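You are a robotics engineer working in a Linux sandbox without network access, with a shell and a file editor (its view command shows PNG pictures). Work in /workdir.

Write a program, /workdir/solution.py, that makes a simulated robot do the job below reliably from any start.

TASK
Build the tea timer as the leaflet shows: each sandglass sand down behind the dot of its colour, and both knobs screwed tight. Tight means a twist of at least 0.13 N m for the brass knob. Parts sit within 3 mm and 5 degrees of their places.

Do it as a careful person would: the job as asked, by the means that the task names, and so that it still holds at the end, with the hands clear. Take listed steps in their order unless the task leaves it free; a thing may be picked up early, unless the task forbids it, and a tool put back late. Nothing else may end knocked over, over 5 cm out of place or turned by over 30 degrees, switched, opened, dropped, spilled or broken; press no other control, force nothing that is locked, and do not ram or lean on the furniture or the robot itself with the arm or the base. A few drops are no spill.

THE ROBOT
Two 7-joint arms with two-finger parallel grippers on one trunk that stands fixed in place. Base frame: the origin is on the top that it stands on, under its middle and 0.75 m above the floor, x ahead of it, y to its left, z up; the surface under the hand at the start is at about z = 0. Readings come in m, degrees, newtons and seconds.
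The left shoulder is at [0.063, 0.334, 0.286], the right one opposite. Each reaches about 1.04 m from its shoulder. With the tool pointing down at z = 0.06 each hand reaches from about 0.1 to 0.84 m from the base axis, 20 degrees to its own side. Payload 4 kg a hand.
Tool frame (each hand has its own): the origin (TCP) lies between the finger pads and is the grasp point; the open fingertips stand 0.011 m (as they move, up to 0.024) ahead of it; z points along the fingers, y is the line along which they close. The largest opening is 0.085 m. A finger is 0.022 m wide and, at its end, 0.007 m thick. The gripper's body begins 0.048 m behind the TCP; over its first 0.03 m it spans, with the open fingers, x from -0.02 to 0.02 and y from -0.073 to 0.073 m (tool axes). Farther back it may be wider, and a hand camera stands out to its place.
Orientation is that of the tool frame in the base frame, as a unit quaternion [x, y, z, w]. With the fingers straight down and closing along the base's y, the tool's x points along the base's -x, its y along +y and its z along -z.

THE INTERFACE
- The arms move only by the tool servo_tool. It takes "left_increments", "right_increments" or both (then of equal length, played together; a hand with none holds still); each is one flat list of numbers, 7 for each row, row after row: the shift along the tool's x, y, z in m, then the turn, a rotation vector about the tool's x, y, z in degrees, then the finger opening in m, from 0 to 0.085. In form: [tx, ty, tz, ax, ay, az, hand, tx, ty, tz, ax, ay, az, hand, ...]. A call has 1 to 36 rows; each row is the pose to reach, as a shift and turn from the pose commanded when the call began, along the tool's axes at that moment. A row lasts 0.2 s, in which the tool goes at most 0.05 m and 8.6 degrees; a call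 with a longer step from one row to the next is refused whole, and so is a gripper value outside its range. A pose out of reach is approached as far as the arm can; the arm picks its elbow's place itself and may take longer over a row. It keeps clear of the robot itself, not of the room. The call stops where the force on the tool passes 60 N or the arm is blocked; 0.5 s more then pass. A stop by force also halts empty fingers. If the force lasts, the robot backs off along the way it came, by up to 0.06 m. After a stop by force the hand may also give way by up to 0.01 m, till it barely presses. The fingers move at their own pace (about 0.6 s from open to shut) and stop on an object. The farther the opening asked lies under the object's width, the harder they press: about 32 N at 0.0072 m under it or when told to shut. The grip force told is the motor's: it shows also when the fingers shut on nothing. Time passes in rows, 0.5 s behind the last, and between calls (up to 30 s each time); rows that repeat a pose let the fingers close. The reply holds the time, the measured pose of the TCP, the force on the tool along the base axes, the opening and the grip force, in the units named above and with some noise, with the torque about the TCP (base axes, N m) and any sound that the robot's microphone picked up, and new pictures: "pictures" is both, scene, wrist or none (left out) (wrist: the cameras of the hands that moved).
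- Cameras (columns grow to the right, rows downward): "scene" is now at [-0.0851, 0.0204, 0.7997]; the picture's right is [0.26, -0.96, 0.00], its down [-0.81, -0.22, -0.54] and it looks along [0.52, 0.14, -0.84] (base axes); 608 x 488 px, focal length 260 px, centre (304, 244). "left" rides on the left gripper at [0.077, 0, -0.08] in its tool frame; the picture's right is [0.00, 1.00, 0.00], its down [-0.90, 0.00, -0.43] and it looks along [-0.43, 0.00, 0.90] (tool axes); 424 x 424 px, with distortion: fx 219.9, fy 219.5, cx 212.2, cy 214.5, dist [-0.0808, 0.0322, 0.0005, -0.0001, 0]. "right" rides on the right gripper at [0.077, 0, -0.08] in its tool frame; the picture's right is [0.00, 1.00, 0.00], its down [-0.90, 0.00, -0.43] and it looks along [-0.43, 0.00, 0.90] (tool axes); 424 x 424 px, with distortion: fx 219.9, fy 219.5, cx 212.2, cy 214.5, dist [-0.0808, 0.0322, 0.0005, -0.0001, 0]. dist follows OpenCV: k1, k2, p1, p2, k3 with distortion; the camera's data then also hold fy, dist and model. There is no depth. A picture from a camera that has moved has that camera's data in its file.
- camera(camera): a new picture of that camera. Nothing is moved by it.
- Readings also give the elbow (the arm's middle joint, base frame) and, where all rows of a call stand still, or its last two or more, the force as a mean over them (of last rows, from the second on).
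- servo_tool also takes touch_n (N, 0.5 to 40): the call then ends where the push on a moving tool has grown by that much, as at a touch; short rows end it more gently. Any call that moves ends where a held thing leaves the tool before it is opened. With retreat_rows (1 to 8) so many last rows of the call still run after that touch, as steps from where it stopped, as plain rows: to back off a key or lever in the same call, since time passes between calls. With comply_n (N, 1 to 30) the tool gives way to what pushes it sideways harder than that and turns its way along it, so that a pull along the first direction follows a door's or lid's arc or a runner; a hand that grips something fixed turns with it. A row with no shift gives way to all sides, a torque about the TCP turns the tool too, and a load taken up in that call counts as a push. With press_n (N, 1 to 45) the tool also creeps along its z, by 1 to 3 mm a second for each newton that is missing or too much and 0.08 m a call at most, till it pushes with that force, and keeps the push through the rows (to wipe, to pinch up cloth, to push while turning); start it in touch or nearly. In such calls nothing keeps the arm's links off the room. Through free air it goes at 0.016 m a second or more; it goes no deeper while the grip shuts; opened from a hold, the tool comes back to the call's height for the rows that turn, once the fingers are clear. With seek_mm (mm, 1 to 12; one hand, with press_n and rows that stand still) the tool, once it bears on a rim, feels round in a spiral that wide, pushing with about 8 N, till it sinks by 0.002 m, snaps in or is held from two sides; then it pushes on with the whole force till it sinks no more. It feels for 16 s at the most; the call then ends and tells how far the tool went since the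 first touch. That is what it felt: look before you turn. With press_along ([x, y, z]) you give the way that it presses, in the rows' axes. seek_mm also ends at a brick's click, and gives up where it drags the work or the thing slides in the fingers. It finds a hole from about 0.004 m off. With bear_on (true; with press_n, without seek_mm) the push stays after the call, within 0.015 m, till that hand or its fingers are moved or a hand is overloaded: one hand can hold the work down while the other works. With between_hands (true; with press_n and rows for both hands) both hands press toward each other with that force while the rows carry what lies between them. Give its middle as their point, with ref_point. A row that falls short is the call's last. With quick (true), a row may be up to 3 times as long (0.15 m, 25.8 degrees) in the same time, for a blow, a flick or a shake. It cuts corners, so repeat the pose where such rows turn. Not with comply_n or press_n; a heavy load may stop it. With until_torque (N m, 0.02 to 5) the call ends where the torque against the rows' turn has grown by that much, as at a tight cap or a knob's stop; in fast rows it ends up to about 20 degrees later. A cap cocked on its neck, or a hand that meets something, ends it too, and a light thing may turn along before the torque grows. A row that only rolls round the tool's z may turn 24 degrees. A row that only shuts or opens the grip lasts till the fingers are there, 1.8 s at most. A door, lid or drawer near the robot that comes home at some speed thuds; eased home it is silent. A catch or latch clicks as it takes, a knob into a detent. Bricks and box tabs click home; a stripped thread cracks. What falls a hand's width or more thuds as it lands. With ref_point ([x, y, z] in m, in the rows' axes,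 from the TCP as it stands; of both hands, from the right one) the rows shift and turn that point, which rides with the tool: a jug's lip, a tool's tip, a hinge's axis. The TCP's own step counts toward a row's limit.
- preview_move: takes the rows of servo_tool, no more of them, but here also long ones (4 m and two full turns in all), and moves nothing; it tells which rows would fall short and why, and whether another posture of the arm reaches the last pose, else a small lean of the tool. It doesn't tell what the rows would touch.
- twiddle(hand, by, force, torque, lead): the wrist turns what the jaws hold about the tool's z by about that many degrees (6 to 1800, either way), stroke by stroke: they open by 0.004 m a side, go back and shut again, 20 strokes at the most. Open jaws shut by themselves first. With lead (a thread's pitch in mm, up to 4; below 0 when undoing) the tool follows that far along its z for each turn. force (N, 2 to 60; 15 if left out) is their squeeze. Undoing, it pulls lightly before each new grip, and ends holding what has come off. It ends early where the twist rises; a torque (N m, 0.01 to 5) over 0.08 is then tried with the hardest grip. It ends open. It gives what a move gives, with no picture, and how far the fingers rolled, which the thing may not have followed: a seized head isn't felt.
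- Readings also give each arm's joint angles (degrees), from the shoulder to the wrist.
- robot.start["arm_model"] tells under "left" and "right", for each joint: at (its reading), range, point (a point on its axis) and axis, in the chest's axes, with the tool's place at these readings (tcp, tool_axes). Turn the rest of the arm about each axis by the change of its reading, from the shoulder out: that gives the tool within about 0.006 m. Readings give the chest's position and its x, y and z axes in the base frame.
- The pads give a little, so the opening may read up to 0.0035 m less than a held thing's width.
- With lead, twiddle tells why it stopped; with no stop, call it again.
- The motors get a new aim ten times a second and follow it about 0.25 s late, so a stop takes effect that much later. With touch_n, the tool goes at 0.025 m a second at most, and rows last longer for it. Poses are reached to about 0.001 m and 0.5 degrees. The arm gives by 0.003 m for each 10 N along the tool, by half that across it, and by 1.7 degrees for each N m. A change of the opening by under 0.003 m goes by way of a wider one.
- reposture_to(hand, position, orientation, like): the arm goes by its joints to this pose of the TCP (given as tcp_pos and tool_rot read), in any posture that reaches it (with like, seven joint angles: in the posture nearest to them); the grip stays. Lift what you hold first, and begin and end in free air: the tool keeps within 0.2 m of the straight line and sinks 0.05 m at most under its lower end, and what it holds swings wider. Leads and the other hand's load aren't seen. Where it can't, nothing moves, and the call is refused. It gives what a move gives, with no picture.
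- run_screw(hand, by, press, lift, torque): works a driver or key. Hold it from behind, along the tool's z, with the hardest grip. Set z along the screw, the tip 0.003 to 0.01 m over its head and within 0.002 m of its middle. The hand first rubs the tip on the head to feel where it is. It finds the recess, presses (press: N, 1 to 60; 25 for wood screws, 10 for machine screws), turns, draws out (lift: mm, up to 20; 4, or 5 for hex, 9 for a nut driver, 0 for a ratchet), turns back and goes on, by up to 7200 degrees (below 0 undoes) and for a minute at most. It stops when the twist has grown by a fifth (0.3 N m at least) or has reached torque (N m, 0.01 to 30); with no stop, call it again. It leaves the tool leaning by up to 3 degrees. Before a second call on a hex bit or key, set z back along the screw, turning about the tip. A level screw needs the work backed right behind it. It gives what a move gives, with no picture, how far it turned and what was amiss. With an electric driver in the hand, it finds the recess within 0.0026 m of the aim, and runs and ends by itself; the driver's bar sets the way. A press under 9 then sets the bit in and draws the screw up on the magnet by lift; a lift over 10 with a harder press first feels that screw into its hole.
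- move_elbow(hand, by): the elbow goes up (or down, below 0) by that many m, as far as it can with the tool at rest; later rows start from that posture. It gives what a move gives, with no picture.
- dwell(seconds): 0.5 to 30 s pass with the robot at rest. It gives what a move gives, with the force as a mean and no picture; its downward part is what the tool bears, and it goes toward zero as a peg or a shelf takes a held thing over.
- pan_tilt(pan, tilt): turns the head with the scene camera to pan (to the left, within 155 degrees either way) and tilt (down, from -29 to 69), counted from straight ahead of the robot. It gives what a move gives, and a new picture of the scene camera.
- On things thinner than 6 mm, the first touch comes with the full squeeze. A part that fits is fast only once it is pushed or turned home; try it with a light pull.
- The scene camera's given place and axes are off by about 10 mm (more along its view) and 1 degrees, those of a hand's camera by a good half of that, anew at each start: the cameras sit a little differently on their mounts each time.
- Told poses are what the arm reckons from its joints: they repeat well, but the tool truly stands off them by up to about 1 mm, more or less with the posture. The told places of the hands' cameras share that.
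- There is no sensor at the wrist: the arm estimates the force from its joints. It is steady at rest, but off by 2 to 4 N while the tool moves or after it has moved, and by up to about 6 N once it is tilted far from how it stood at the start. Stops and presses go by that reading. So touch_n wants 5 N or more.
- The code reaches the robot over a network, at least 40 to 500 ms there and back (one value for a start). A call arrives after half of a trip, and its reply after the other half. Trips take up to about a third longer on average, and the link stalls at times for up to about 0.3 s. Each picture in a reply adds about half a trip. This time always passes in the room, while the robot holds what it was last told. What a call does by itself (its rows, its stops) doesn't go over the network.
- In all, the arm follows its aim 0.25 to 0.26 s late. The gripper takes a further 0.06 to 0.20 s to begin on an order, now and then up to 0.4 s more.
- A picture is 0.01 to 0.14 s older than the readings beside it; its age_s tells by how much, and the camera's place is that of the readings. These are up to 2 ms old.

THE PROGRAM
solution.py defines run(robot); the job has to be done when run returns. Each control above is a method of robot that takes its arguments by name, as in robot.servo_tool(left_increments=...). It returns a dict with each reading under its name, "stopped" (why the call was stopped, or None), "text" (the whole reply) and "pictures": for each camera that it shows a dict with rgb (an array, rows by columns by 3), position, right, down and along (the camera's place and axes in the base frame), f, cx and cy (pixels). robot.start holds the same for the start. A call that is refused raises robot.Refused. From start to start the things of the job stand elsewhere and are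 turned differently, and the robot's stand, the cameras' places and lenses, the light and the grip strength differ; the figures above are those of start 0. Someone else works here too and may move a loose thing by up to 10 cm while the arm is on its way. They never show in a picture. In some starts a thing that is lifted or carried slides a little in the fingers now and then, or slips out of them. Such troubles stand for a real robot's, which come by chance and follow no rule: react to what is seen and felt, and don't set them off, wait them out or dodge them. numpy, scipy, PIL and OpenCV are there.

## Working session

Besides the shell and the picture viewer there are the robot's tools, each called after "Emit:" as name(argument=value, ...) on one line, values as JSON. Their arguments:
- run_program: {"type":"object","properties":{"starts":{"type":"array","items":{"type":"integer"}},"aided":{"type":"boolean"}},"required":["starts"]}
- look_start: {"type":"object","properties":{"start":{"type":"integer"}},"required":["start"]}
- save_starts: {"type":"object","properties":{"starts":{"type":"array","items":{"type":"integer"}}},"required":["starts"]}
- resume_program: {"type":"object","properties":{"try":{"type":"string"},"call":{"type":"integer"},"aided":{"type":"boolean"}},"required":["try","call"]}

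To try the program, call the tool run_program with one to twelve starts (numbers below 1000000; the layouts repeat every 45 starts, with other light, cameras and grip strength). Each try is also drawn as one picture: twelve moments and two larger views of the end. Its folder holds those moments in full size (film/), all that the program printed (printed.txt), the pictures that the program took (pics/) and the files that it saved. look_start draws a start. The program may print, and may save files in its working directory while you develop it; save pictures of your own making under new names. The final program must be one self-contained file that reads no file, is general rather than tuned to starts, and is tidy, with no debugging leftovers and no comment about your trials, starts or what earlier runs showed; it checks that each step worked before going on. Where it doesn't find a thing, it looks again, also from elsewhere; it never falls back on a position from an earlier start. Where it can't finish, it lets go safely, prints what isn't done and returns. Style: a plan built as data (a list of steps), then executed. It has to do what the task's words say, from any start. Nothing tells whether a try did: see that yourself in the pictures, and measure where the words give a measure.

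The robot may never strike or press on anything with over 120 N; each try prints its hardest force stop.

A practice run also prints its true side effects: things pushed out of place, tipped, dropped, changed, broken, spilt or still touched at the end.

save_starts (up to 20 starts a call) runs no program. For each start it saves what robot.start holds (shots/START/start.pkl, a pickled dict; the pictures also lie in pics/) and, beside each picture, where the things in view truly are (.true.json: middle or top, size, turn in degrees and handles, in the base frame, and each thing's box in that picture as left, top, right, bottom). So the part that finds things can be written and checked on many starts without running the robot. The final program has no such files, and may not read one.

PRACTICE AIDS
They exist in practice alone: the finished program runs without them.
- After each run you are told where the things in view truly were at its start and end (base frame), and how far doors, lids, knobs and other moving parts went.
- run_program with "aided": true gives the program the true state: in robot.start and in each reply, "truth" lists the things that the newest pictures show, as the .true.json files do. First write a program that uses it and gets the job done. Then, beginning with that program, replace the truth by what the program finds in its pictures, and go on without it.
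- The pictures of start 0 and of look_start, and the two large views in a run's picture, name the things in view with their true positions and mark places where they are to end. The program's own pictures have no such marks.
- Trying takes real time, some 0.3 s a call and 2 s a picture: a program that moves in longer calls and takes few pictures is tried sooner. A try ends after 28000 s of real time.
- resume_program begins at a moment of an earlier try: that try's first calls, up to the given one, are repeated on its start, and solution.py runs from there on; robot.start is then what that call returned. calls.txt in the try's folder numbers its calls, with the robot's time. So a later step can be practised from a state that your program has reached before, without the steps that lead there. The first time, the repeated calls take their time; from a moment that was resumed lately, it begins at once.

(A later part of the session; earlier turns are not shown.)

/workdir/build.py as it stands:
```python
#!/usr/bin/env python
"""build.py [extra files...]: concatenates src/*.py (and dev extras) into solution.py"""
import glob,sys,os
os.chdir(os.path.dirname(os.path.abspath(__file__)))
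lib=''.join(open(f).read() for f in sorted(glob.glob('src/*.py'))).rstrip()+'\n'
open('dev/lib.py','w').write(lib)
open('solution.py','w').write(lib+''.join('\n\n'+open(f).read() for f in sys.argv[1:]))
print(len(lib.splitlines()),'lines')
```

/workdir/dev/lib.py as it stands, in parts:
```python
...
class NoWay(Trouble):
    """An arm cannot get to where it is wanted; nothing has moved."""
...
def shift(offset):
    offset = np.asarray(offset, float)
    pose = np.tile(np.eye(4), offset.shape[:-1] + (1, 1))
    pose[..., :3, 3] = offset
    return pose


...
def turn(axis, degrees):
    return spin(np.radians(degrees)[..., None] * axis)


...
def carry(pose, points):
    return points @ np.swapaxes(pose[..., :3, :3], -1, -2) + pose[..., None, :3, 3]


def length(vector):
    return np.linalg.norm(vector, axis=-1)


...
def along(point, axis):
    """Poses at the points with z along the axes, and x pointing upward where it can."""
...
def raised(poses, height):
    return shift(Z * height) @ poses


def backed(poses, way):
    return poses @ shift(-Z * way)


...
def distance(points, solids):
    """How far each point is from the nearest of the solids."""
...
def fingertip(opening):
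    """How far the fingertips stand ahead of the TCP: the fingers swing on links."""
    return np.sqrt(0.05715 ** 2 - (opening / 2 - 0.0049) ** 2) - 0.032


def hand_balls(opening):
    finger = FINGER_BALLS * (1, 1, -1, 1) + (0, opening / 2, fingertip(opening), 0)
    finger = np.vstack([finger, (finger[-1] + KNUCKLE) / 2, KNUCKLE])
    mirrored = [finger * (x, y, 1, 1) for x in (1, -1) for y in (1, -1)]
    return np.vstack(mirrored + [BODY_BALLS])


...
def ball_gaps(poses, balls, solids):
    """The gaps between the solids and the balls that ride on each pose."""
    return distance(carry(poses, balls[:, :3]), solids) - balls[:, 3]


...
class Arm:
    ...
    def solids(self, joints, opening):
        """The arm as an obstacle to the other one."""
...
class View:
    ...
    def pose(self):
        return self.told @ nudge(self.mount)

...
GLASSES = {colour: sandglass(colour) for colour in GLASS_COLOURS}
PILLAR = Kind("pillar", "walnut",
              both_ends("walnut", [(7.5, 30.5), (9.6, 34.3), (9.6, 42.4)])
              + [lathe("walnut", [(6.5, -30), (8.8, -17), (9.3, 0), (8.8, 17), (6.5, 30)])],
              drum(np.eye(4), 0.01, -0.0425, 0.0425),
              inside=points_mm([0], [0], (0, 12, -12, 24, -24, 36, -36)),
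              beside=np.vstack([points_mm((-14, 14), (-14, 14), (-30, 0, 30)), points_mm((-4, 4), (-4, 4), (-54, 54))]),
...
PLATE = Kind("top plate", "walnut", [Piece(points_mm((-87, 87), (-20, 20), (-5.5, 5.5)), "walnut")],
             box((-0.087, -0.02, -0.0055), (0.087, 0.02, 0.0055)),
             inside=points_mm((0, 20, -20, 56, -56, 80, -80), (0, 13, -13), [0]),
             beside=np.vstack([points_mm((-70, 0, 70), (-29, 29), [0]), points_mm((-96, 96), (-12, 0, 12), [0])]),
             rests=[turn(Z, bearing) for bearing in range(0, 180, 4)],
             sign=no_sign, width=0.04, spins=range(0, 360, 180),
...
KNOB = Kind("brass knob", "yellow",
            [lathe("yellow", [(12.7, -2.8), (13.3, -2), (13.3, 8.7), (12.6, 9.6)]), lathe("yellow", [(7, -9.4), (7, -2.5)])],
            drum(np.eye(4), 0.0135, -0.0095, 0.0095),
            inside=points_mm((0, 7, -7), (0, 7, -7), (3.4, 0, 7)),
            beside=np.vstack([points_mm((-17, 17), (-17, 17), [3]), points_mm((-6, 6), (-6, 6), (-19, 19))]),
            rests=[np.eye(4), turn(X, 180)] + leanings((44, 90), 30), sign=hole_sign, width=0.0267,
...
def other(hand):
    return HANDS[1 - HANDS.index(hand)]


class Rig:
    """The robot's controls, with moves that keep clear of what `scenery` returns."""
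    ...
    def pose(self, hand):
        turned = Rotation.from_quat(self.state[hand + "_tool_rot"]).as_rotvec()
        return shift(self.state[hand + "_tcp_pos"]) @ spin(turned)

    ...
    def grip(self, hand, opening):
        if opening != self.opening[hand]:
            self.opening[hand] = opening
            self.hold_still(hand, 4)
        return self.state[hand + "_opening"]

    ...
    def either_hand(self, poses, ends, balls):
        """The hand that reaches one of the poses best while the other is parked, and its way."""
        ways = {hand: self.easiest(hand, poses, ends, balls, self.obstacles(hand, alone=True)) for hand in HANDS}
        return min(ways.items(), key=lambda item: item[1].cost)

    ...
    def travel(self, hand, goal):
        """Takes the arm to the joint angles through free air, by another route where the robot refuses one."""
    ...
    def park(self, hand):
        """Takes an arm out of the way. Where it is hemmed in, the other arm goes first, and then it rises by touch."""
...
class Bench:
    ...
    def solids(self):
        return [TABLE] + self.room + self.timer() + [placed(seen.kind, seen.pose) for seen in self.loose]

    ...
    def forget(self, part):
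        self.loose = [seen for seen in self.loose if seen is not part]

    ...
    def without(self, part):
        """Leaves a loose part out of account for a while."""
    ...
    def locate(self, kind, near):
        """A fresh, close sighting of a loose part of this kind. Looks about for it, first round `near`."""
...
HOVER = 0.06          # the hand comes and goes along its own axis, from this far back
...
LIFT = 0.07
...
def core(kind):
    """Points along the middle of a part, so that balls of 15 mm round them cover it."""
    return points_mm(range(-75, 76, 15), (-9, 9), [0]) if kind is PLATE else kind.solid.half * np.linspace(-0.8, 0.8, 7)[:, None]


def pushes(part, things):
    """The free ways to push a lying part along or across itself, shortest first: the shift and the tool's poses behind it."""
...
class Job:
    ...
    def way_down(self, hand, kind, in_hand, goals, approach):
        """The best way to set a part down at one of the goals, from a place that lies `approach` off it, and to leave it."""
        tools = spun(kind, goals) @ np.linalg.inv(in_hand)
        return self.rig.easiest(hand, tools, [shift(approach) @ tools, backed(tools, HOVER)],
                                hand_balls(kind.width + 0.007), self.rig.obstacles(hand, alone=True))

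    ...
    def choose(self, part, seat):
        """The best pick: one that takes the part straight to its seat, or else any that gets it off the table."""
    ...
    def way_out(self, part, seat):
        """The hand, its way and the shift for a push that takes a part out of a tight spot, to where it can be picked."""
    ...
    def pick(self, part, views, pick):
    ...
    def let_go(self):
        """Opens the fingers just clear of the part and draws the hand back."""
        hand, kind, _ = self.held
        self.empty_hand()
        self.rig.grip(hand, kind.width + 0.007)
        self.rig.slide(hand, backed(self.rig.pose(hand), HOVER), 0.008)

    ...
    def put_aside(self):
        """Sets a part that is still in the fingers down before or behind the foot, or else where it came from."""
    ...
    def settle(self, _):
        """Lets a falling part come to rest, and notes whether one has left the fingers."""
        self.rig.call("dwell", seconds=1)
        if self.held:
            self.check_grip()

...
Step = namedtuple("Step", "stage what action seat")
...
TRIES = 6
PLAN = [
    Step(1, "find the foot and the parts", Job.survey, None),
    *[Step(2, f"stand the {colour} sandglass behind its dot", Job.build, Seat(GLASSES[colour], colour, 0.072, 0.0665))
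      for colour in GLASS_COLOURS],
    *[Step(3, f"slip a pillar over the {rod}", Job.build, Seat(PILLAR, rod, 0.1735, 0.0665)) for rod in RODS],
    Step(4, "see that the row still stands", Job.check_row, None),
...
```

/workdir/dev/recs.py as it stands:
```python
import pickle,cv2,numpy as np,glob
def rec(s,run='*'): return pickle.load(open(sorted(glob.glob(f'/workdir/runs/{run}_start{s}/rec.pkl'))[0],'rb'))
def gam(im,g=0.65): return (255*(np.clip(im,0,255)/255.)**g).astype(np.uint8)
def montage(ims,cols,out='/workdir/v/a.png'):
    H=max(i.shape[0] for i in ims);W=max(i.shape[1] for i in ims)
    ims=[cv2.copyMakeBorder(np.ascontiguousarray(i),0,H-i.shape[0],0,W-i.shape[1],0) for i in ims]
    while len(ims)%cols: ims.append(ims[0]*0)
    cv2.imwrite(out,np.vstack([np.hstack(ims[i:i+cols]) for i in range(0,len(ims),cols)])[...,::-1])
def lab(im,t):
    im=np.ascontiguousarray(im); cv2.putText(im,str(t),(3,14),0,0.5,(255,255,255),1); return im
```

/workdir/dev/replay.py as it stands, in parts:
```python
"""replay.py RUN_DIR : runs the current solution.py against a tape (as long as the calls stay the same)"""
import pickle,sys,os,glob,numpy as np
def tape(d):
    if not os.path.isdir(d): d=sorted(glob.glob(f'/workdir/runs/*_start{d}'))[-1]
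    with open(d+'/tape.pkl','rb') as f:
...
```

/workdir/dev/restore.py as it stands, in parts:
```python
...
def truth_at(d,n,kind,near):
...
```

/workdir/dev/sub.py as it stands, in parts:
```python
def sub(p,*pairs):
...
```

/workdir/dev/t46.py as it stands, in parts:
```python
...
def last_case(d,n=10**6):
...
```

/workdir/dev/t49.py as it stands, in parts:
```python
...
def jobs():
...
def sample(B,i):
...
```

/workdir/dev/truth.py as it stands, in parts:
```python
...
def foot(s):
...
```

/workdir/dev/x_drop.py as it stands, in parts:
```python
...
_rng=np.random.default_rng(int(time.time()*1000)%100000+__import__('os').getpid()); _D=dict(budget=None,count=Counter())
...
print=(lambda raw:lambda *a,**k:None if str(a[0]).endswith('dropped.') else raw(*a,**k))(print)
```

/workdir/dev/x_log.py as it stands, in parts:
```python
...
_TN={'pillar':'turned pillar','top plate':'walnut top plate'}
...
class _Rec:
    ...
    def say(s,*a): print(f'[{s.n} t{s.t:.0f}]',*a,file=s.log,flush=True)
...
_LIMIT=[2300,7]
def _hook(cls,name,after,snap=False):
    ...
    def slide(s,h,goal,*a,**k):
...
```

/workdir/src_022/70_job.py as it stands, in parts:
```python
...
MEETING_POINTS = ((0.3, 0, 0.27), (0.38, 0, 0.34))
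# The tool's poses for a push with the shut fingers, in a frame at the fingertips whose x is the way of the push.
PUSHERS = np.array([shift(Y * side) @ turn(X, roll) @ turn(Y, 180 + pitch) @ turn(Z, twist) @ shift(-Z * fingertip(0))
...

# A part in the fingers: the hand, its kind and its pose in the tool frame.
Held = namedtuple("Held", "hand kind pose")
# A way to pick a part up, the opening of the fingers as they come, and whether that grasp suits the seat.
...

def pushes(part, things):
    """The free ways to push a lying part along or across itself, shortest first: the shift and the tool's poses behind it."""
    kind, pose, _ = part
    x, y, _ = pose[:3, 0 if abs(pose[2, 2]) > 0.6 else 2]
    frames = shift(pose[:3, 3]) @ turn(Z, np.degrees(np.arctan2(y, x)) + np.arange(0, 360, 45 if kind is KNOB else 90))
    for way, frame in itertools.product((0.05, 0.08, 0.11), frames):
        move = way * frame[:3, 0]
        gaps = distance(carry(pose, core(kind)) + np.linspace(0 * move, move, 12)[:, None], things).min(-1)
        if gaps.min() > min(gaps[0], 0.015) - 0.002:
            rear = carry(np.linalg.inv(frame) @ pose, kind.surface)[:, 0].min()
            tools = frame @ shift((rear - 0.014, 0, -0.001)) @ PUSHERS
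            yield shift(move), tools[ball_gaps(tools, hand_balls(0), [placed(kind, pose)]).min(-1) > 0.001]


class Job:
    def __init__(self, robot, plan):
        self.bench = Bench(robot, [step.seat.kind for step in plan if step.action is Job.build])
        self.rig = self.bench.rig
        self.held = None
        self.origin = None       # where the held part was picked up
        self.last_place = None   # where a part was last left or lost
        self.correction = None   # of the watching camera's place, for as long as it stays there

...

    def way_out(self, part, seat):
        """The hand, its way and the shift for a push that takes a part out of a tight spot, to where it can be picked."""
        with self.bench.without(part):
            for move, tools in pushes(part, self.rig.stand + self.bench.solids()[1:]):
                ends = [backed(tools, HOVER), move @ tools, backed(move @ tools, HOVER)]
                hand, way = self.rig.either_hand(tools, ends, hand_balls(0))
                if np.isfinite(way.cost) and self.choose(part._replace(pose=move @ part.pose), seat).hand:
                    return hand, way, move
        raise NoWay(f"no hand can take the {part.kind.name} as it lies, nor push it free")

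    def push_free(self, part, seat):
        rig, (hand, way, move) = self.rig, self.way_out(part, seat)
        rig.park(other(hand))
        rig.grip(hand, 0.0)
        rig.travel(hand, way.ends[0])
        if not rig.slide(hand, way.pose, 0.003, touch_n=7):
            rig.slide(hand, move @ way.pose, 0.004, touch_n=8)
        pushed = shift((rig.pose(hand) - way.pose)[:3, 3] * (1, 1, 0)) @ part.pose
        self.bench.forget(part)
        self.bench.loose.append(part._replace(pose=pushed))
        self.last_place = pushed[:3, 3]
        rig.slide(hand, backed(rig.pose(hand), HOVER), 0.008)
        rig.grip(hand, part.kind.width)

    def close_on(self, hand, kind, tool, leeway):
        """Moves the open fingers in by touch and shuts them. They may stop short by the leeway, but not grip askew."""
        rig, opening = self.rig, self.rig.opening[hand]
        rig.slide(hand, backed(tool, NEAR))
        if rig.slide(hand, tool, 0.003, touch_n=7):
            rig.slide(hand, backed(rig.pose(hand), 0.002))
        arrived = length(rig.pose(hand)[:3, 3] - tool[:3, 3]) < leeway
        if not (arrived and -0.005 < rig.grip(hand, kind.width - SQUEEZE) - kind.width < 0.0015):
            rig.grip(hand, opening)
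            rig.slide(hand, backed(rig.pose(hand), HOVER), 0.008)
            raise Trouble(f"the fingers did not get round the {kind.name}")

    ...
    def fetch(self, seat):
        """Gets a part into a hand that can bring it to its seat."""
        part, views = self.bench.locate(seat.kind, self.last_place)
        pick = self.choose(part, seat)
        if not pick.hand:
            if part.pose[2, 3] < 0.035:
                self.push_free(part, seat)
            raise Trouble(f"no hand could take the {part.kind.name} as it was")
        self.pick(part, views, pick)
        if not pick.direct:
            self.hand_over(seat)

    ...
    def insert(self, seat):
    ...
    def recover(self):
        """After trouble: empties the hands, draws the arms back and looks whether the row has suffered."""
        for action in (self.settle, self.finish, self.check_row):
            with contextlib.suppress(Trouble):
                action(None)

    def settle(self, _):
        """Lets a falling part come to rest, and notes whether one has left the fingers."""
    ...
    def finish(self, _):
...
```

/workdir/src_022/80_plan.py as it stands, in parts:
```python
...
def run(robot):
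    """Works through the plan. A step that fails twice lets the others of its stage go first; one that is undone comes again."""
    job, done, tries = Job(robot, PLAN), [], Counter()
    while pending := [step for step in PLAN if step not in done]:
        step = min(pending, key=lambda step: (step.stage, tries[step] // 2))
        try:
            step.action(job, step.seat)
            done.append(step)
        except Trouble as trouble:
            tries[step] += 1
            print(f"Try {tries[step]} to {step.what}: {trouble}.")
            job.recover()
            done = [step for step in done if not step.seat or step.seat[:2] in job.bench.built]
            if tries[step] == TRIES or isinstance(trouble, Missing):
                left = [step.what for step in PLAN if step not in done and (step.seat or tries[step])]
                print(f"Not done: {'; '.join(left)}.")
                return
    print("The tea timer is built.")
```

```bash
cd /workdir && cat src/20_arm.py
```

```text
# ---------------------------------------------------------------- the arms

# Balls (mm) that cover a finger, mirrored in x: x, out from the pad, back from the tip, radius.
FINGER_BALLS = np.array([
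    (11, 0, 0, 0), (11, 7, 0, 0), (11, 13.5, 7, 0), (7.5, 3.5, 3.5, 3.5), (2, 3.5, 3.5, 3.5),
    (5, 7, 13, 7), (5, 7, 24, 7), (5, 8, 35, 8), (8, 13, 45, 12), (7, 21, 52, 12)]) * MM
# Balls (mm) that cover the gripper's body and its camera: x, y, z in the tool frame, radius.
BODY_BALLS = np.array([
    (0, 0, -68, 20), (0, 22, -68, 20), (0, -22, -68, 20), (0, 0, -105, 43), (0, 0, -135, 44),
    (0, 0, -170, 47), (0, 0, -215, 50), (0, 0, -260, 52), (-42, 0, -108, 28), (55, 0, -110, 26),
    (82, 0, -103, 31), (60, 22, -162, 33), (60, -22, -162, 33)]) * MM
KNUCKLE = np.array([7, 57, -78, 15]) * MM
LINK_RADII = np.array([65, 65, 70, 80, 65, 60, 60, 70]) * MM
JOINT_MARGIN = 11.0
SWIVELS = np.arange(-90, 91, 15)


def fingertip(opening):
    """How far the fingertips stand ahead of the TCP: the fingers swing on links."""
    return np.sqrt(0.05715 ** 2 - (opening / 2 - 0.0049) ** 2) - 0.032


def hand_balls(opening):
    finger = FINGER_BALLS * (1, 1, -1, 1) + (0, opening / 2, fingertip(opening), 0)
    finger = np.vstack([finger, (finger[-1] + KNUCKLE) / 2, KNUCKLE])
    mirrored = [finger * (x, y, 1, 1) for x in (1, -1) for y in (1, -1)]
    return np.vstack(mirrored + [BODY_BALLS])


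def link_centres(shoulder, elbow, wrist):
    """The centres of the balls that cover the upper arm and the forearm."""
    upper = [shoulder + (elbow - shoulder) * share for share in (0.4, 0.6, 0.8, 1)]
    return np.stack(upper + [elbow + (wrist - elbow) * share for share in (0.25, 0.5, 0.75, 1)], -2)


def ball_gaps(poses, balls, solids):
    """The gaps between the solids and the balls that ride on each pose."""
    return distance(carry(poses, balls[:, :3]), solids) - balls[:, 3]


def crowding(gaps, radii):
    """A cost for narrow gaps, endless at a touch. The bulkier a piece, the more room it wants."""
    return np.where(gaps < 0, np.inf, 3 * np.maximum(1 - gaps / (0.004 + 0.5 * radii), 0) ** 2).max(-1)


class Arm:
    """Kinematics and bulk of one arm, from the robot's own model of it."""

    def __init__(self, name, start):
        model = start["arm_model"][name]
        chest = shift(start["chest position"])
        chest[:3, :3] = np.array(start["chest axes"]).T
        self.at = np.array(model["at"])
        self.low, self.high = np.array(model["range"]).T
        self.points = carry(chest, np.array(model["point"]))
        self.axes = unit(np.array(model["axis"]) @ chest[:3, :3].T)
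        self.twists = np.zeros((7, 4, 4))
        self.twists[:, :3, :3] = np.cross(np.eye(3), self.axes[:, None])
        self.twists[:, :3, 3] = np.cross(self.points, self.axes)
        tool = Rotation.from_matrix(np.array(model["tool_axes"]).T).as_rotvec()
        self.tool = chest @ shift(model["tcp"]) @ spin(tool)
        points, axes, tool = self.frames(np.zeros(7))
        self.signs = np.sign(axes.sum(1))
        self.shoulder = np.r_[points[0, :2], points[1, 2]]
        self.upper, self.fore, self.hand = np.diff([*points[1::2, 2], tool[2, 3]])

    def frames(self, joints):
        """The joints' points and axes, and the tool's pose."""
        change = np.radians(joints - self.at)[..., None, None]
        steps = np.eye(4) + np.sin(change) * self.twists + (1 - np.cos(change)) * (self.twists @ self.twists)
        total, points, axes = np.eye(4), [], []
        for i in range(7):
            total = total @ steps[..., i, :, :]
            points.append(total[..., :3, :3] @ self.points[i] + total[..., :3, 3])
            axes.append(total[..., :3, :3] @ self.axes[i])
        return np.stack(points, -2), np.stack(axes, -2), total @ self.tool

    def postures(self, poses, solids):
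        """Rough joint angles for each pose, for all swivels of the elbow, and how awkward they are."""
        poses = poses[..., None, :, :]
        reach = poses[..., :3, 3] - self.hand * poses[..., :3, 2] - self.shoulder
        span, line = length(reach)[..., None], unit(reach)
        up = unit(Z - line * line[..., 2:])
        swivel = np.radians(SWIVELS)[:, None]
        foot = (self.upper ** 2 - self.fore ** 2 + span ** 2) / (2 * span)
        rise = np.sqrt(np.maximum(self.upper ** 2 - foot ** 2, 0))
        elbow = foot * line + rise * (up * np.cos(swivel) + np.cross(line, up) * np.sin(swivel))
        found = []
        for shoulder_side in (1, -1):
            frame, joints = np.eye(4), []
            for link, side in ((elbow, shoulder_side), (reach - elbow, 1), (poses[..., :3, 2], 1)):
                x, y, z = np.moveaxis((unit(link)[..., None, :] @ frame[..., :3, :3])[..., 0, :], -1, 0)
                joints += [np.degrees(np.arctan2(side * y, side * x)), side * np.degrees(np.arccos(z.clip(-1, 1)))]
                frame = frame @ turn(Z, joints[-2]) @ turn(Y, joints[-1])
            rest = np.swapaxes(frame[..., :3, :3], -1, -2) @ poses[..., :3, :3]
            joints.append(np.degrees(np.arctan2(-rest[..., 1, 0], -rest[..., 0, 0])))
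            found.append(np.stack(joints, -1) * self.signs)
        joints = np.concatenate(found, -2)
        links = link_centres(self.shoulder, self.shoulder + elbow, self.shoulder + reach)
        awkward = (SWIVELS / 60) ** 2 + crowding(distance(links, solids) - LINK_RADII, LINK_RADII)
        return joints, np.tile(awkward, 2) + np.sum((joints[..., [2, 4]] / 150) ** 2, -1) + self.strain(joints)

    def strain(self, joints):
        """A cost that grows toward the joints' ends and a straight wrist, and is endless close to them."""
        room = np.minimum(np.minimum(joints - self.low, self.high - joints).min(-1), joints[..., 5] - 5)
        return np.where(room > JOINT_MARGIN, np.maximum(1 - room / 35, 0) ** 2 * 3, np.inf)

    def follow(self, joints, poses, rounds=2):
        """The joint angles along a row of poses, moving the joints as little as the servo does."""
        track = []
        for pose in poses:
            for _ in range(rounds):
                points, axes, tool = self.frames(joints)
                jacobian = np.concatenate([np.cross(axes, tool[..., None, :3, 3] - points), axes], -1)
                error = np.concatenate([pose[:3, 3] - tool[..., :3, 3],
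                                        rotation_vector(pose @ np.linalg.inv(tool))], -1)
                gram = np.swapaxes(jacobian, -1, -2) @ jacobian + 1e-5 * np.eye(6)
                joints = joints + np.degrees(jacobian @ np.linalg.solve(gram, error[..., None]))[..., 0]
            track.append(joints)
        return np.stack(track, -2)

    def gaps(self, joints, balls, solids):
        """The gaps that the balls of the links and of the hand keep from the solids and from the upper arm."""
        points, _, tool = self.frames(joints)
        links = link_centres(*(points[..., i, :] for i in (1, 3, 5)))
        own = length(carry(tool, balls[:, :3])[..., None, :] - links[..., None, :4, :]) - balls[:, 3:] - LINK_RADII[:4]
        hand = np.minimum(own.min(-1), ball_gaps(tool, balls, solids))
        return np.concatenate([distance(links, solids) - LINK_RADII, hand], -1)

    def solids(self, joints, opening):
        """The arm as an obstacle to the other one."""
        points, _, tool = self.frames(joints)
        palm, camera, mount = carry(tool, np.array([(0, 0, -0.11), (0.07, 0, -0.11), (0.05, 0, -0.17)]))
        fingers = [box((-0.011, opening / 2, -0.025), (0.011, opening / 2 + 0.015, fingertip(opening)), tool @ turn(Z, side))
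                   for side in (0, 180)]
        return [capsule(points[1], points[3], 0.075), capsule(points[3], points[5], 0.065),
                capsule(points[5], palm, 0.06), capsule(camera, mount, 0.05),
                box((-0.022, -0.075, -0.1), (0.022, 0.075, -0.025), tool), *fingers]
```

```bash
cd /workdir/dev && cat > t57.py <<'EOF'
"""t57.py dirs : why pushes fail"""
from restore import *
import t46
for d in sys.argv[1:]:
    job,part,seat,n=t46.last_case(d); b=job.bench; rig=job.rig; t=truth_at(d,n,part.kind,part.pose[:3,3])
    ax=part.pose[:3,0 if part.kind is PLATE else 2]
    print(d,part.kind.name,f'{part.merit:.2f}','rel',(part.pose[:3,3]-b.foot[:3,3])*1000,'abs',part.pose[:3,3]*1000,'axis',ax*100,'true',t and np.array(t['centre'])*1000,t and t['tilt'])
    with b.without(part):
        things=rig.stand+b.solids()[1:]
        print('  gap now',distance(carry(part.pose,core(part.kind)),things).min()*1000)
        for move,tools in pushes(part,things):
            ends=[backed(tools,HOVER),move@tools,backed(move@tools,HOVER)]
            every=np.stack([tools,*ends],1); g=ball_gaps(every,hand_balls(0),b.solids()+rig.stand).min((1,2))
            hand,way=rig.either_hand(tools,ends,hand_balls(0))
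            print('  ',move[:2,3]*1000,len(tools),'gap',round(g.max()*1000,1),hand,round(way.cost,1),'then',job.choose(part._replace(pose=move@part.pose),seat).hand)
EOF
python t57.py 1534 1548 1552 1566 1382 1360 1386
```

```text
1534 pillar 0.71 rel [ 83.4 -92.6  10. ] abs [378.2   8.    9.9] axis [-86.3  50.6   0.2] true [379.   7.   9.] 90
  gap now 14.103577
   [25.3 43.1] 306 gap 5.5 left 0.7 then None
1548 top plate 0.81 rel [-217.1  -64.8    5.3] abs [ 77.1 -14.4   5.1] axis [ -1.2 100.   -0. ] true [ 77. -15.   6.] 180
  gap now 2.9124246
   [-0.6 50. ] 294 gap 1.2 left 2.5 then None
   [  0.6 -50. ] 294 gap -0.9 left inf then left
   [50.   0.6] 294 gap -28.2 left inf then left
   [-0.9 80. ] 294 gap -0.9 left inf then right
   [  0.9 -80. ] 294 gap -0.9 left inf then left
   [80.   0.9] 294 gap -30.1 left inf then left
   [ -1.3 110. ] 294 gap -0.9 left inf then right
   [   1.3 -110. ] 294 gap -0.9 left inf then left
   [110.    1.3] 294 gap -30.1 left inf then left
1552 top plate 0.80 rel [110.2 -41.6   4.9] abs [355.7 -39.9   4.8] axis [-18.2  98.3   0.5] true [355. -41.   6.] 0
  gap now 16.994104
   [-9.1 49.2] 300 gap 0.3 left 2.9 then None
   [-14.5  78.7] 300 gap -2.2 left inf then None
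   [-20.  108.2] 300 gap -4.4 left inf then right
1566 top plate 0.69 rel [ 72.7 -55.8  15.3] abs [367.2 -55.5  15. ] axis [31.6 94.9  0.1] true [367. -56.  15.] 151
  gap now 10.005658
   [15.8 47.4] 304 gap 6.9 left 0.5 then None
   [-15.8 -47.4] 304 gap 6.4 left 1.1 then None
   [-25.3 -75.9] 304 gap 3.1 right 2.5 then None
   [ -34.8 -104.4] 304 gap 0.7 left inf then None
1382 top plate 0.70 rel [ 70.9 -44.9  16.7] abs [314.9   5.9  16.5] axis [24.5 96.9  1.4] true [316.   6.  17.] 37
  gap now 12.629628
   [12.3 48.5] 308 gap -0.4 left inf then None
   [19.6 77.6] 308 gap -3.1 left inf then None
   [ 27.  106.6] 308 gap -1.5 left inf then None
1360 pillar 0.74 rel [128.2 -99.    8.4] abs [423.2 -99.2   8.2] axis [-23.8  97.1   1.1] true [423. -99.   9.] 90
  gap now 11.983328
   [-11.9  48.6] 306 gap 3.7 left 1.3 then None
   [-48.6 -11.9] 306 gap -18.6 left inf then right
   [-19.   77.7] 306 gap 0.8 left 3.1 then None
   [-26.2 106.8] 306 gap 0.1 left 3.1 then None
1386 yellow sandglass 0.80 rel [134.1 -39.9  11.2] abs [428.6 -40.6  11.1] axis [ 18.5 -98.3  -0.2] true [429. -40.  12.] 90
  gap now 3.8695483
   [-9.3 49.1] 294 gap -4.8 left inf then None
   [-49.1  -9.3] 306 gap -27.0 left inf then right
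   [-14.8  78.6] 294 gap -6.7 left inf then None
   [-78.6 -14.8] 306 gap -27.0 left inf then None
   [-20.4 108.1] 294 gap -5.1 left inf then right
```

```bash
cd /workdir/dev && cat > t58.py <<'EOF'
"""t58.py real|s|p a b : pushes against drags on untakeable rests"""
from t49 import *
import t46
TIPS=np.array([turn(X,roll)@turn(Y,180+pitch)@turn(Z,twist)@shift(-Z*fingertip(0)) for twist in range(0,360,90) for roll,pitch in itertools.product(range(-45,46,15),repeat=2)])
def drags(part,things):
    kind,pose,_=part
    x,y,_=pose[:3,0 if abs(pose[2,2])>0.6 else 2]
    frame=shift(pose[:3,3])@turn(Z,np.degrees(np.arctan2(y,x)))
    top=carry(pose,kind.surface)[:,2].max()-pose[2,3]
    xs={PLATE:(-0.06,0,0.06),KNOB:(0,)}.get(kind,(-0.036,0,0.036))
    tools=np.concatenate([frame@shift((x,0,top+0.003))@TIPS for x in xs])
    for way,b in itertools.product((0.05,0.08,0.11,0.14),range(0,360,30 if kind in(PLATE,KNOB) else 180)):
        move=way*(frame@turn(Z,b))[:3,0]
        gaps=distance(carry(pose,core(kind))+np.linspace(0*move,move,12)[:,None],things).min(-1)
        if gaps.min()>min(gaps[0],0.015)-0.002: yield shift(move),tools
raw=lib.pushes
def test(name,job,part,seat):
    if job.choose(part,seat).hand: return
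    out=[]
    for f in (raw,drags):
        lib.pushes=f; t=time.time()
        try: h,w,m=job.way_out(part,seat); r=f'{h[0]}{(m[:2,3]*1000).round().astype(int)}'
        except NoWay: r='-'
        out.append(f'{r} {time.time()-t:.0f}s')
    print(name,part.kind.name[:3],((part.pose[:2,3]-job.bench.foot[:2,3])*1000).astype(int),*out,sep=' | ',flush=True)
if sys.argv[1]=='real':
    for d in (1360,1386,1364,1382,1488,1534,1548,1552,1566): test(d,*t46.last_case(d)[:3])
elif sys.argv[1]=='s':
    B=jobs()
    for i in [0,3,43,48,53,74,121,126,139,145,149,152,171,178,193,205,209,214,236,279,284,290]: test(i,*sample(B,i))
EOF
(python t58.py real > /tmp/a.out 2>&1 & python t58.py s > /tmp/b.out 2>&1; wait); cat /tmp/a.out /tmp/b.out
```

```text
1386 | yel | [134 -39] | - 1s | - 2s
1364 | bra | [-208  -44] | l[37 33] 1s | l[50 -3] 1s
1382 | top | [ 70 -44] | - 1s | - 4s
1534 | pil | [ 83 -92] | - 1s | - 0s
1548 | top | [-217  -64] | - 3s | l[  1 -50] 2s
1552 | top | [110 -41] | - 1s | r[-20 108] 6s
1566 | top | [ 72 -55] | - 3s | - 5s
0 | yel | [128  63] | - 1s | r[-19  46] 1s
3 | yel | [118  46] | l[ 4 50] 2s | r[ 4 50] 2s
43 | pil | [-211  268] | r[48 14] 2s | r[48 14] 2s
48 | yel | [ 64 -98] | l[49  9] 1s | l[49  9] 2s
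53 | bra | [ 135 -237] | l[-10 -49] 1s | l[-10 -49] 1s
74 | bra | [-198  149] | r[-49  -8] 1s | r[-49  -8] 1s
121 | pil | [62 37] | r[ 24 -76] 3s | r[ 24 -76] 2s
126 | yel | [-218  177] | r[-47  18] 3s | r[-47  18] 4s
139 | pil | [-200   63] | r[ 48 -16] 2s | r[ 48 -16] 1s
145 | pil | [ 113 -174] | l[-6 50] 1s | l[-6 50] 1s
149 | bra | [ 65 -25] | r[  6 -80] 2s | r[  6 -80] 3s
152 | bra | [128 -76] | l[-12  49] 0s | l[-14 -48] 1s
171 | yel | [116  22] | r[ -7 -50] 1s | r[ -7 -50] 1s
178 | pil | [-217  217] | r[48 14] 1s | r[48 14] 1s
193 | pil | [ -20 -222] | l[-1 50] 1s | l[-1 50] 1s
205 | pil | [ 133 -190] | - 0s | l[ -7 -50] 1s
209 | bra | [-196 -216] | l[-25  43] 1s | l[43 25] 1s
214 | pil | [-220  171] | r[-44  24] 2s | r[-44  24] 3s
236 | bra | [ 64 -60] | r[ 20 -46] 1s | l[ -6 -50] 1s
279 | yel | [-174 -202] | l[ 30 -40] 2s | l[ 30 -40] 2s
284 | bra | [132 -85] | - 1s | l[-20 -46] 1s
290 | bra | [-153   38] | r[ 36 -71] 2s | r[37 33] 1s
```

```bash
cd /workdir && cat dev/sub.py && sed -n 80,140p dev/x_log.py && cat src/00_head.py && grep -h "  lower" runs/022_start1539/log.txt | head -8
```

```text
def sub(p,*pairs):
    p='/workdir/'+p; s=open(p).read()
    for a,b in pairs:
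        if isinstance(a,tuple):
            i=s.index(a[0]); j=s.index(a[1],i) if a[1] else len(s); s=s[:i]+b+s[j:]
        else:
            assert s.count(a)==1,(p,a,s.count(a)); s=s.replace(a,b)
    open(p,'w').write(s)
    _hook(Job,'let_go',lambda s,r,*a:R.say('  let go',s.last_place*1000))
    _hook(Rig,'face',lambda s,r,h,*a,**k:r or R.say('no view',h))
    _hook(Rig,'call',lambda s,r,c,**a:c=='twiddle' and R.say('twiddle',s.state['fingers rolled'],r,s.pose(a['hand'])[:3,3]*1000,R.foot))
    raws=Rig.slide
    def slide(s,h,goal,*a,**k):
        r=raws(s,h,goal,*a,**k); e=(s.pose(h)[:3,3]-goal[:3,3])*1000
        if not r and length(e)>2: R.say('  slide off',e,s.joints(h))
        return r
    Rig.slide=slide
    for n in('insert','fetch','tighten','check_row','bring','survey','build','put_aside','measure'): _hook(Job,n,lambda *a:None,True)
    _hook(Rig,'route',lambda *a:None); _hook(Job,'way_out',lambda s,r,p,*a:R.say('way out',r[0],round(r[1].cost,1),r[2][:3,3]*1000,'tool',r[1].pose[:3,3]*1000,r[1].pose[:3,2]*100)); _hook(Job,'push_free',lambda s,r,*a:R.say('pushed to',s.last_place*1000))
    PLAN[:]=[s._replace(action=getattr(Job,s.action.__name__)) for s in PLAN]
def run(robot,save=True):
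    global R
    R=_Rec(robot,save); _install(); t0=time.time(); c0=time.process_time()
    try: _run(R)
    except _Abort: print('WATCHDOG')
    except Exception: traceback.print_exc(file=R.log); R.log.flush(); print('CRASH',traceback.format_exc()[-300:])
    print(R.n,'calls',R.pics,'pics',round(R.t),'s sim',round(time.time()-t0),'s real',round(time.process_time()-c0),'s cpu')
"""Builds the tea timer of the leaflet: sandglasses, pillars, top plate, knobs.

The job is the list PLAN at the end of this file. Every part is found with the hand
cameras, picked with a grasp that also suits its place, measured in the fingers, lowered
by touch and looked at again. Lengths are in metres and angles in degrees unless a table
says otherwise; a pose is a 4 x 4 matrix in the base frame.
"""
import contextlib
import itertools
from collections import Counter, namedtuple
from dataclasses import dataclass

import cv2
import numpy as np
from scipy import ndimage
from scipy.optimize import least_squares
from scipy.sparse.csgraph import dijkstra
from scipy.spatial.transform import Rotation

MM = 1e-3
X, Y, Z = np.eye(3)
HANDS = ("left", "right")


class Trouble(Exception):
    """A step did not work out as planned."""


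class NoWay(Trouble):
    """An arm cannot get to where it is wanted; nothing has moved."""


class FootMoved(Trouble):
    """The foot does not show where it was."""


class Missing(Trouble):
    """A part has been looked for everywhere in vain."""


[106 t237]   lower True -0.5 F [ 0.3  0.2 -0.1] at [295.7 -10.3  66. ]
[177 t391]   lower True 0.5 F [ 0.9  0.6 -0.2] at [294.7 -50.2  67. ]
[258 t592]   lower True 0.9 F [-0.1 -1.2  0.5] at [295.6 -90.7  67.4]
[335 t761]   lower True 0.2 F [-0.3 -1.3  1.5] at [295.5  22.3  66.7]
[375 t854]   lower True -0.4 F [ 0.  -0.6  1. ] at [ 295.5 -122.9   66.1]
[426 t958]   lower True 10.6 F [-1.2 -1.7  1.8] at [295.4 -49.1 125.1]
[431 t963]   lower True 10.8 F [ 0.3 -1.2  1. ] at [295.4 -48.9 125.3]
[437 t977]   lower True 5.2 F [ 0.5 -2.6  0.1] at [295.8 -49.3 119.7]
```

```bash
cd /workdir && cat > /tmp/e.py <<'EOF'
import sys; sys.path.insert(0,'/workdir/dev')
from sub import sub
sub('src/70_job.py',
(("# The tool's poses for a push","\n# A part in the fingers"),''),
(("def pushes(part, things):","class Job:"),'''def tips_down():
    """The tool's poses, upright and leaning, in which the shut fingers bear on the origin."""
    for roll, pitch, twist in itertools.product(range(-45, 46, 15), range(-45, 46, 15), range(0, 360, 90)):
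        tool = turn(X, roll) @ turn(Y, 180 + pitch) @ turn(Z, twist)
        yield tool @ shift(np.r_[np.sign(tool[2, :2].round(3)) * (0.011, 0.007), -fingertip(0)])


def drags(kind, pose, frame, things):
    """The free ways to drag a part that lies along the frame's x, shortest first. One that would roll goes only lengthwise."""
    for way, bearing in itertools.product((0.05, 0.08, 0.11, 0.14), range(0, 360, 30 if kind in (PLATE, KNOB) else 180)):
        move = way * (frame @ turn(Z, bearing))[:3, 0]
        gaps = distance(carry(pose, core(kind)) + np.linspace(0 * move, move, 12)[:, None], things).min(-1)
        if gaps.min() > min(gaps[0], 0.015) - 0.002:
            yield shift(move)


'''),
(("    def way_out(self, part, seat):","    def close_on("),'''    def way_out(self, part, seat):
        """The hand, its way and the shift for dragging a lying part out of a tight spot, to where it can be picked."""
        kind, pose, _ = part
        x, y, _ = pose[:3, 0 if abs(pose[2, 2]) > 0.6 else 2]
        frame = shift(pose[:3, 3]) @ turn(Z, np.degrees(np.arctan2(y, x)))
        top = carry(pose, kind.surface)[:, 2].max() - pose[2, 3] + 0.002
        spots = shift([(side * (kind.solid.half.max() - 0.01), 0, top) for side in (0, 1, -1)])
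        tools = (frame @ spots[:, None] @ list(tips_down())).reshape(-1, 4, 4)
        rest = frame if kind is PLATE else pose  # a plate that leans on something falls flat
        with self.bench.without(part):
            for move in drags(kind, rest, frame, self.rig.stand + self.bench.solids()[1:]):
                if self.choose(part._replace(pose=move @ rest), seat).hand:
                    ends = [backed(tools, HOVER), move @ tools, backed(move @ tools, HOVER)]
                    hand, way = self.rig.either_hand(tools, ends, hand_balls(0))
                    if np.isfinite(way.cost):
                        return hand, way, move
        raise NoWay(f"no hand can take the {kind.name} as it lies, nor drag it free")

    def drag_free(self, part, seat):
        """Sets the shut fingertips on the part, leans on it lightly and draws it along."""
        rig, (hand, way, move) = self.rig, self.way_out(part, seat)
        rig.park(other(hand))
        rig.grip(hand, 0.0)
        rig.travel(hand, way.ends[0])
        if not rig.slide(hand, way.pose, 0.003, touch_n=7) and rig.slide(hand, raised(way.pose, -0.02), 0.001, touch_n=6):
            rig.slide(hand, raised(rig.pose(hand), -0.002))
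            rig.slide(hand, move @ rig.pose(hand), 0.004, touch_n=12)
        dragged = shift((rig.pose(hand) - way.pose)[:3, 3] * (1, 1, 0)) @ part.pose
        self.bench.forget(part)
        self.bench.loose.append(part._replace(pose=dragged))
        self.last_place = dragged[:3, 3]
        rig.slide(hand, backed(rig.pose(hand), HOVER), 0.008)
        rig.grip(hand, part.kind.width)

'''),
("self.push_free(part, seat)","self.drag_free(part, seat)"))
sub('src/80_plan.py',
('''                print(f"Not done: {'; '.join(left)}.")
''','''                with contextlib.suppress(Trouble):
                    job.finish(None)
                print(f"Not done: {'; '.join(left)}.")
'''))
sub('dev/x_log.py',("_hook(Job,'push_free',lambda s,r,*a:R.say('pushed to',s.last_place*1000))","_hook(Job,'drag_free',lambda s,r,*a:R.say('dragged to',s.last_place*1000))"))
EOF
python /tmp/e.py && python build.py && sed -n 1,22p src/70_job.py && cd dev && cat > t56.py <<'EOF'
from t49 import *
import t46
def test(name,job,part,seat):
    t=time.time()
    if job.choose(part,seat).hand: r='TAKEN'
    else:
        try: h,w,m=job.way_out(part,seat); r=f'{h[0]}{(m[:2,3]*1000).round()} c{w.cost:.1f}'
        except NoWay: r='stuck'
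    print(name,part.kind.name[:3],r,f'{time.time()-t:.0f}s',end=' ; ',flush=True)
if sys.argv[1]=='real':
    for d in (1360,1386,1364,1382,1488,1534,1548,1552,1566): test(d,*t46.last_case(d)[:3])
else:
    B=jobs()
    for i in [0,3,43,48,53,74,121,126,139,145,149,152,171,178,193,205,209,214,236,279,284,290]: test(i,*sample(B,i))
print()
EOF
(python t56.py real > /tmp/a.out 2>&1 & python t56.py s > /tmp/b.out 2>&1; wait); cat /tmp/a.out /tmp/b.out
```

```text
1736 lines
# ---------------------------------------------------------------- the job

HOVER = 0.06          # the hand comes and goes along its own axis, from this far back
NEAR = 0.04           # and it goes the last of that way by touch
LIFT = 0.07
OVERHEAD = 0.155      # parts are carried in with their lower end this high
PEEK = 0.06           # the plate comes in this far beside the row, which it would hide from the hand's camera
UNDER_PLATE = 0.08    # the height at which a camera at the side looks past the plate and the fingers that hold it
SQUEEZE = 0.009       # the opening asked for lies this much under a part's width
LEVEL, ASLANT = 0.1, 0.3  # slopes of the line along which the fingers close
TIGHT = 0.2           # N m
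PITCH = 0.001
DETOUR = 6.0          # the cost of a pass from hand to hand
MEETING_POINTS = ((0.3, 0, 0.27), (0.38, 0, 0.34))

# A part in the fingers: the hand, its kind and its pose in the tool frame.
Held = namedtuple("Held", "hand kind pose")
# A way to pick a part up, the opening of the fingers as they come, and whether that grasp suits the seat.
Pick = namedtuple("Pick", "cost hand way opening direct")
NO_PICK = Pick(np.inf, None, OUT_OF_REACH, None, False)


1360 pil TAKEN 1s ; 1386 yel stuck 3s ; 1364 bra l[50. -3.] c2.9 1s ; 1382 top l[12. 48.] c0.2 1s ; 1488 pil TAKEN 0s ; 1534 pil stuck 0s ; 1548 top l[  1. -50.] c0.3 3s ; 1552 top r[-20. 108.] c0.3 3s ; 1566 top l[-16. -47.] c0.2 2s ; 
0 yel r[-19.  46.] c0.9 2s ; 3 yel r[ 4. 50.] c0.9 2s ; 43 pil r[48. 14.] c0.3 3s ; 48 yel l[49.  9.] c1.2 2s ; 53 bra r[-10. -49.] c1.2 2s ; 74 bra r[-49.  -8.] c1.2 2s ; 121 pil r[ 24. -76.] c0.1 2s ; 126 yel r[-47.  18.] c0.4 3s ; 139 pil r[ 48. -16.] c1.5 2s ; 145 pil l[-6. 50.] c0.4 2s ; 149 bra r[  6. -80.] c1.2 2s ; 152 bra l[-36. -35.] c3.0 3s ; 171 yel l[ -7. -50.] c1.8 1s ; 178 pil r[48. 14.] c0.4 2s ; 193 pil l[-1. 50.] c0.3 2s ; 205 pil l[ -7. -50.] c0.4 1s ; 209 bra l[43. 25.] c1.1 1s ; 214 pil r[-44.  24.] c0.2 3s ; 236 bra l[ -6. -50.] c0.7 1s ; 279 yel l[ 30. -40.] c0.3 3s ; 284 bra r[-20. -46.] c2.4 2s ; 290 bra r[49. 10.] c3.3 3s ; 
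```

```bash
cd /workdir && cat > dev/x_drag.py <<'EOF'
# practice only (after x_log): drags lying parts to see whether the fingertips carry them along
_LIMIT[:]=[1500,22]; _rng=np.random.default_rng(5); _drags=drags
def drags(kind,pose,frame,things):
    ms=[m for m in _drags(kind,pose,frame,things) if length(m[:3,3])<0.09 and 0.14<(m@pose)[0,3]<0.37]
    return [ms[i] for i in _rng.permutation(len(ms))]
def _drag(job,seat,near,times):
    for i in range(times+1):
        part,_=job.bench.locate(seat.kind,near if i==0 else job.last_place); ts=R.truth.get(_TN.get(seat.kind.name,seat.kind.name),[])
        R.say('AT',seat.kind.name,part.pose[:3,3]*1000,[(t['centre'],t.get('turn'),t.get('tilt')) for t in ts])
        if i==times or part.pose[2,3]>0.035: return
        raw=Rig.slide
        def slide(s,h,*a,**k):
            r=raw(s,h,*a,**k); R.say('   slide',k,bool(r),s.pose(h)[:3,3]*1000,'F',np.array(s.state[h+'_ft_force'])); return r
        Rig.slide=slide
        try: job.drag_free(part,seat)
        except NoWay: return
        finally: Rig.slide=raw
def _test(job,_):
    seats={s.seat.kind:s.seat for s in _FULL if s.action.__name__=='build'}
    for kind in (*GLASSES.values(),KNOB):
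        low=min((p for p in job.bench.loose if p.kind is kind),key=lambda p:p.pose[2,3])
        if low.pose[2,3]<0.035: _drag(job,seats[kind],low.pose[:3,3],2 if kind is KNOB else 1)
    for kind in (PLATE,PILLAR):
        part,views=job.bench.locate(kind,job.last_place); job.pick(part,views,job.choose(part,seats[kind]))
        if kind is PLATE: job.put_aside()
        else:
            h=job.held.hand; goals=[job.bench.foot@shift((x,y,0.05))@turn(Z,b)@turn(Y,30) for x,y in ((0.08,0.05),(-0.09,0.1),(-0.09,-0.1)) for b in (90,270)]
            way=job.way_down(h,kind,job.held.pose,goals,LIFT*Z); job.rig.travel(h,way.ends[0]); job.rig.slide(h,way.pose); job.let_go(); job.settle(None); job.finish(None)
            job.bench.loose=[p for p in job.bench.loose if p.kind is not PILLAR]
        _drag(job,seats[kind],job.last_place,2)
Job._test=_test; _FULL=list(PLAN); PLAN[:]=[PLAN[0],Step(2,'test',_test,None)]; TRIES=1
EOF
python build.py dev/x_log.py dev/x_drag.py
```

```text
1736 lines
```

Emit:
run_program(starts=[1576,1597], aided=true)

```text
start 1576: the program ran to its end; ended at 64 s after 29 calls; force stops 0; side effects: none; picture: runs/023_start1576/film.png
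truly, at the start (base frame, m): red sandglass middle [0.173, 0.349, 0.017], turned -108.0 degrees; green sandglass middle [0.284, 0.278, 0.056], turned 109.0 degrees; yellow sandglass middle [0.334, 0.317, 0.057], turned -79.0 degrees; turned pillar middle [0.358, -0.15, 0.05], turned -92.0 degrees; turned pillar middle [0.356, -0.235, 0.05], turned -92.0 degrees; walnut top plate middle [0.239, -0.191, 0.022], turned -92.0 degrees; brass knob middle [0.375, -0.082, 0.01], turned 81.0 degrees; brass knob middle [0.296, -0.215, 0.018], turned 74.0 degrees; kettle lid middle [0.506, -0.122, 0.207], turned to 80.0 degrees (shut 0.0, open 80.0); kettle lid button middle [0.502, -0.145, 0.148], slid to -0.0 (shut 0.0, open 0.003); earbud case lid middle [0.432, 0.496, 0.02], turned to -0.0 degrees (shut 0.0, open 100.0); lipstick middle [0.475, 0.503, 0.006], turned -74.0 degrees; bottle cap middle [0.7, 0.523, 0.174], turned -52.0 degrees; mobile phone middle [0.313, 0.429, 0.005], turned -84.0 degrees; kettle base middle [0.562, 0.505, 0.015], turned -90.0 degrees; electric kettle middle [0.511, -0.09, 0.074], turned -99.0 degrees
truly, at the end (base frame, m): red sandglass middle [0.173, 0.349, 0.017], turned -108.0 degrees; green sandglass middle [0.284, 0.278, 0.056], turned 109.0 degrees; yellow sandglass middle [0.334, 0.317, 0.057], turned -79.0 degrees; turned pillar middle [0.358, -0.15, 0.05], turned -92.0 degrees; turned pillar middle [0.356, -0.235, 0.05], turned -92.0 degrees; walnut top plate middle [0.239, -0.191, 0.022], turned -92.0 degrees; brass knob middle [0.375, -0.082, 0.01], turned 81.0 degrees; brass knob middle [0.296, -0.215, 0.018], turned 74.0 degrees; slate timer foot middle [0.295, 0.05, 0.065], turned -90.0 degrees; stoneware cup middle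 [0.469, 0.037, 0.035], turned 111.0 degrees; pillar board middle [0.292, -0.193, 0.012], turned -92.0 degrees; stoneware cup middle [0.469, 0.125, 0.035], turned 44.0 degrees; sandglass board middle [0.287, 0.272, 0.008], turned -79.0 degrees; kettle lid middle [0.506, -0.122, 0.207], turned to 80.0 degrees (shut 0.0, open 80.0); electric kettle middle [0.511, -0.09, 0.074], turned -99.0 degrees; top desk drawer middle [0.159, -0.07, -0.137], slid to 0.0 (shut 0.0, open 0.36)
truly, parts that move: kettle lid turns from 0 (shut) to 80 (open) degrees: 80 at the start, 80 to 80 on the way, 80 at the end; kettle lid button slides from 0 (shut) to 3 (open) mm: -0 at the start, -0 to -0 on the way, -0 at the end; earbud case lid turns from 0 (shut) to 100 (open) degrees: -0 at the start, -0 to -0 on the way, -0 at the end; kettle switch turns from 0 (shut) to 14 (open) degrees: 0 at the start, 0 to 0 on the way, 0 at the end; top desk drawer slides from 0 (shut) to 360 (open) mm: 0 at the start, 0 to 0 on the way, 0 at the end
CRASH run(R)
         ~~~~^^^
  File "solution.py", line 1723, in run
    step.action(job, step.seat)
    ~~~~~~~~~~~^^^^^^^^^^^^^^^^
  File "solution.py", line 1859, in _test
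    low=min((p for p in job.bench.loose if p.kind is kind),key=lambda p:p.pose[2,3])
ValueError: min() iterable argument is empty

29 calls 9 pics 64 s sim 88 s real 4 s cpu

start 1597: the program ran to its end; ended at 76 s after 28 calls; force stops 0; side effects: none; picture: runs/023_start1597/film.png
truly, at the start (base frame, m): red sandglass middle [0.168, 0.326, 0.012], turned -134.0 degrees; green sandglass middle [0.166, 0.202, 0.02], turned 65.0 degrees; yellow sandglass middle [0.298, 0.24, 0.057], turned -91.0 degrees; turned pillar middle [0.307, -0.18, 0.05], turned -90.0 degrees; turned pillar middle [0.307, -0.265, 0.05], turned -90.0 degrees; walnut top plate middle [0.189, -0.226, 0.022], turned -90.0 degrees; brass knob middle [0.235, -0.152, 0.018], turned -88.0 degrees; brass knob middle [0.252, -0.317, 0.01], turned -14.0 degrees; kettle lid middle [0.456, -0.172, 0.207], turned to 80.0 degrees (shut 0.0, open 80.0); kettle lid button middle [0.452, -0.195, 0.148], slid to -0.0 (shut 0.0, open 0.003); electric kettle middle [0.461, -0.14, 0.074], turned -99.0 degrees; kettle switch middle [0.451, -0.201, 0.016], turned to 0.0 degrees (shut 0.0, open 14.0); stoneware cup middle [0.419, -0.013, 0.035], turned 111.0 degrees; stoneware cup middle [0.518, -0.013, 0.035], turned -23.0 degrees; tea timer leaflet middle [0.635, 0.158, 0.147], turned -90.0 degrees; stoneware cup middle [0.419, 0.075, 0.035], turned 44.0 degrees
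truly, at the end (base frame, m): red sandglass middle [0.168, 0.326, 0.012], turned -134.0 degrees; green sandglass middle [0.166, 0.202, 0.02], turned 65.0 degrees; yellow sandglass middle [0.298, 0.24, 0.057], turned -91.0 degrees; turned pillar middle [0.307, -0.18, 0.05], turned -90.0 degrees; turned pillar middle [0.307, -0.265, 0.05], turned -90.0 degrees; walnut top plate middle [0.189, -0.226, 0.022], turned -90.0 degrees; brass knob middle [0.235, -0.152, 0.018], turned -88.0 degrees; brass knob middle [0.252, -0.317, 0.01], turned -14.0 degrees; slate timer foot middle [0.245, 0.0, 0.065], turned -90.0 degrees; stoneware cup middle [0.419, -0.013, 0.035], turned 111.0 degrees; stoneware cup middle [0.419, 0.075, 0.035], turned 44.0 degrees; kettle lid middle [0.456, -0.172, 0.207], turned to 80.0 degrees (shut 0.0, open 80.0); pillar board middle [0.242, -0.226, 0.012], turned -90.0 degrees; electric kettle middle [0.461, -0.14, 0.074], turned -99.0 degrees; sandglass board middle [0.243, 0.206, 0.008], turned -91.0 degrees; stoneware cup middle [0.518, -0.013, 0.035], turned -23.0 degrees
truly, parts that move: kettle lid turns from 0 (shut) to 80 (open) degrees: 80 at the start, 80 to 80 on the way, 80 at the end; kettle lid button slides from 0 (shut) to 3 (open) mm: -0 at the start, -0 to -0 on the way, -0 at the end; kettle switch turns from 0 (shut) to 14 (open) degrees: 0 at the start, 0 to 0 on the way, 0 at the end
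CRASH run(R)
         ~~~~^^^
  File "solution.py", line 1723, in run
    step.action(job, step.seat)
    ~~~~~~~~~~~^^^^^^^^^^^^^^^^
  File "solution.py", line 1859, in _test
    low=min((p for p in job.bench.loose if p.kind is kind),key=lambda p:p.pose[2,3])
ValueError: min() iterable argument is empty

28 calls 9 pics 76 s sim 102 s real 4 s cpu
```

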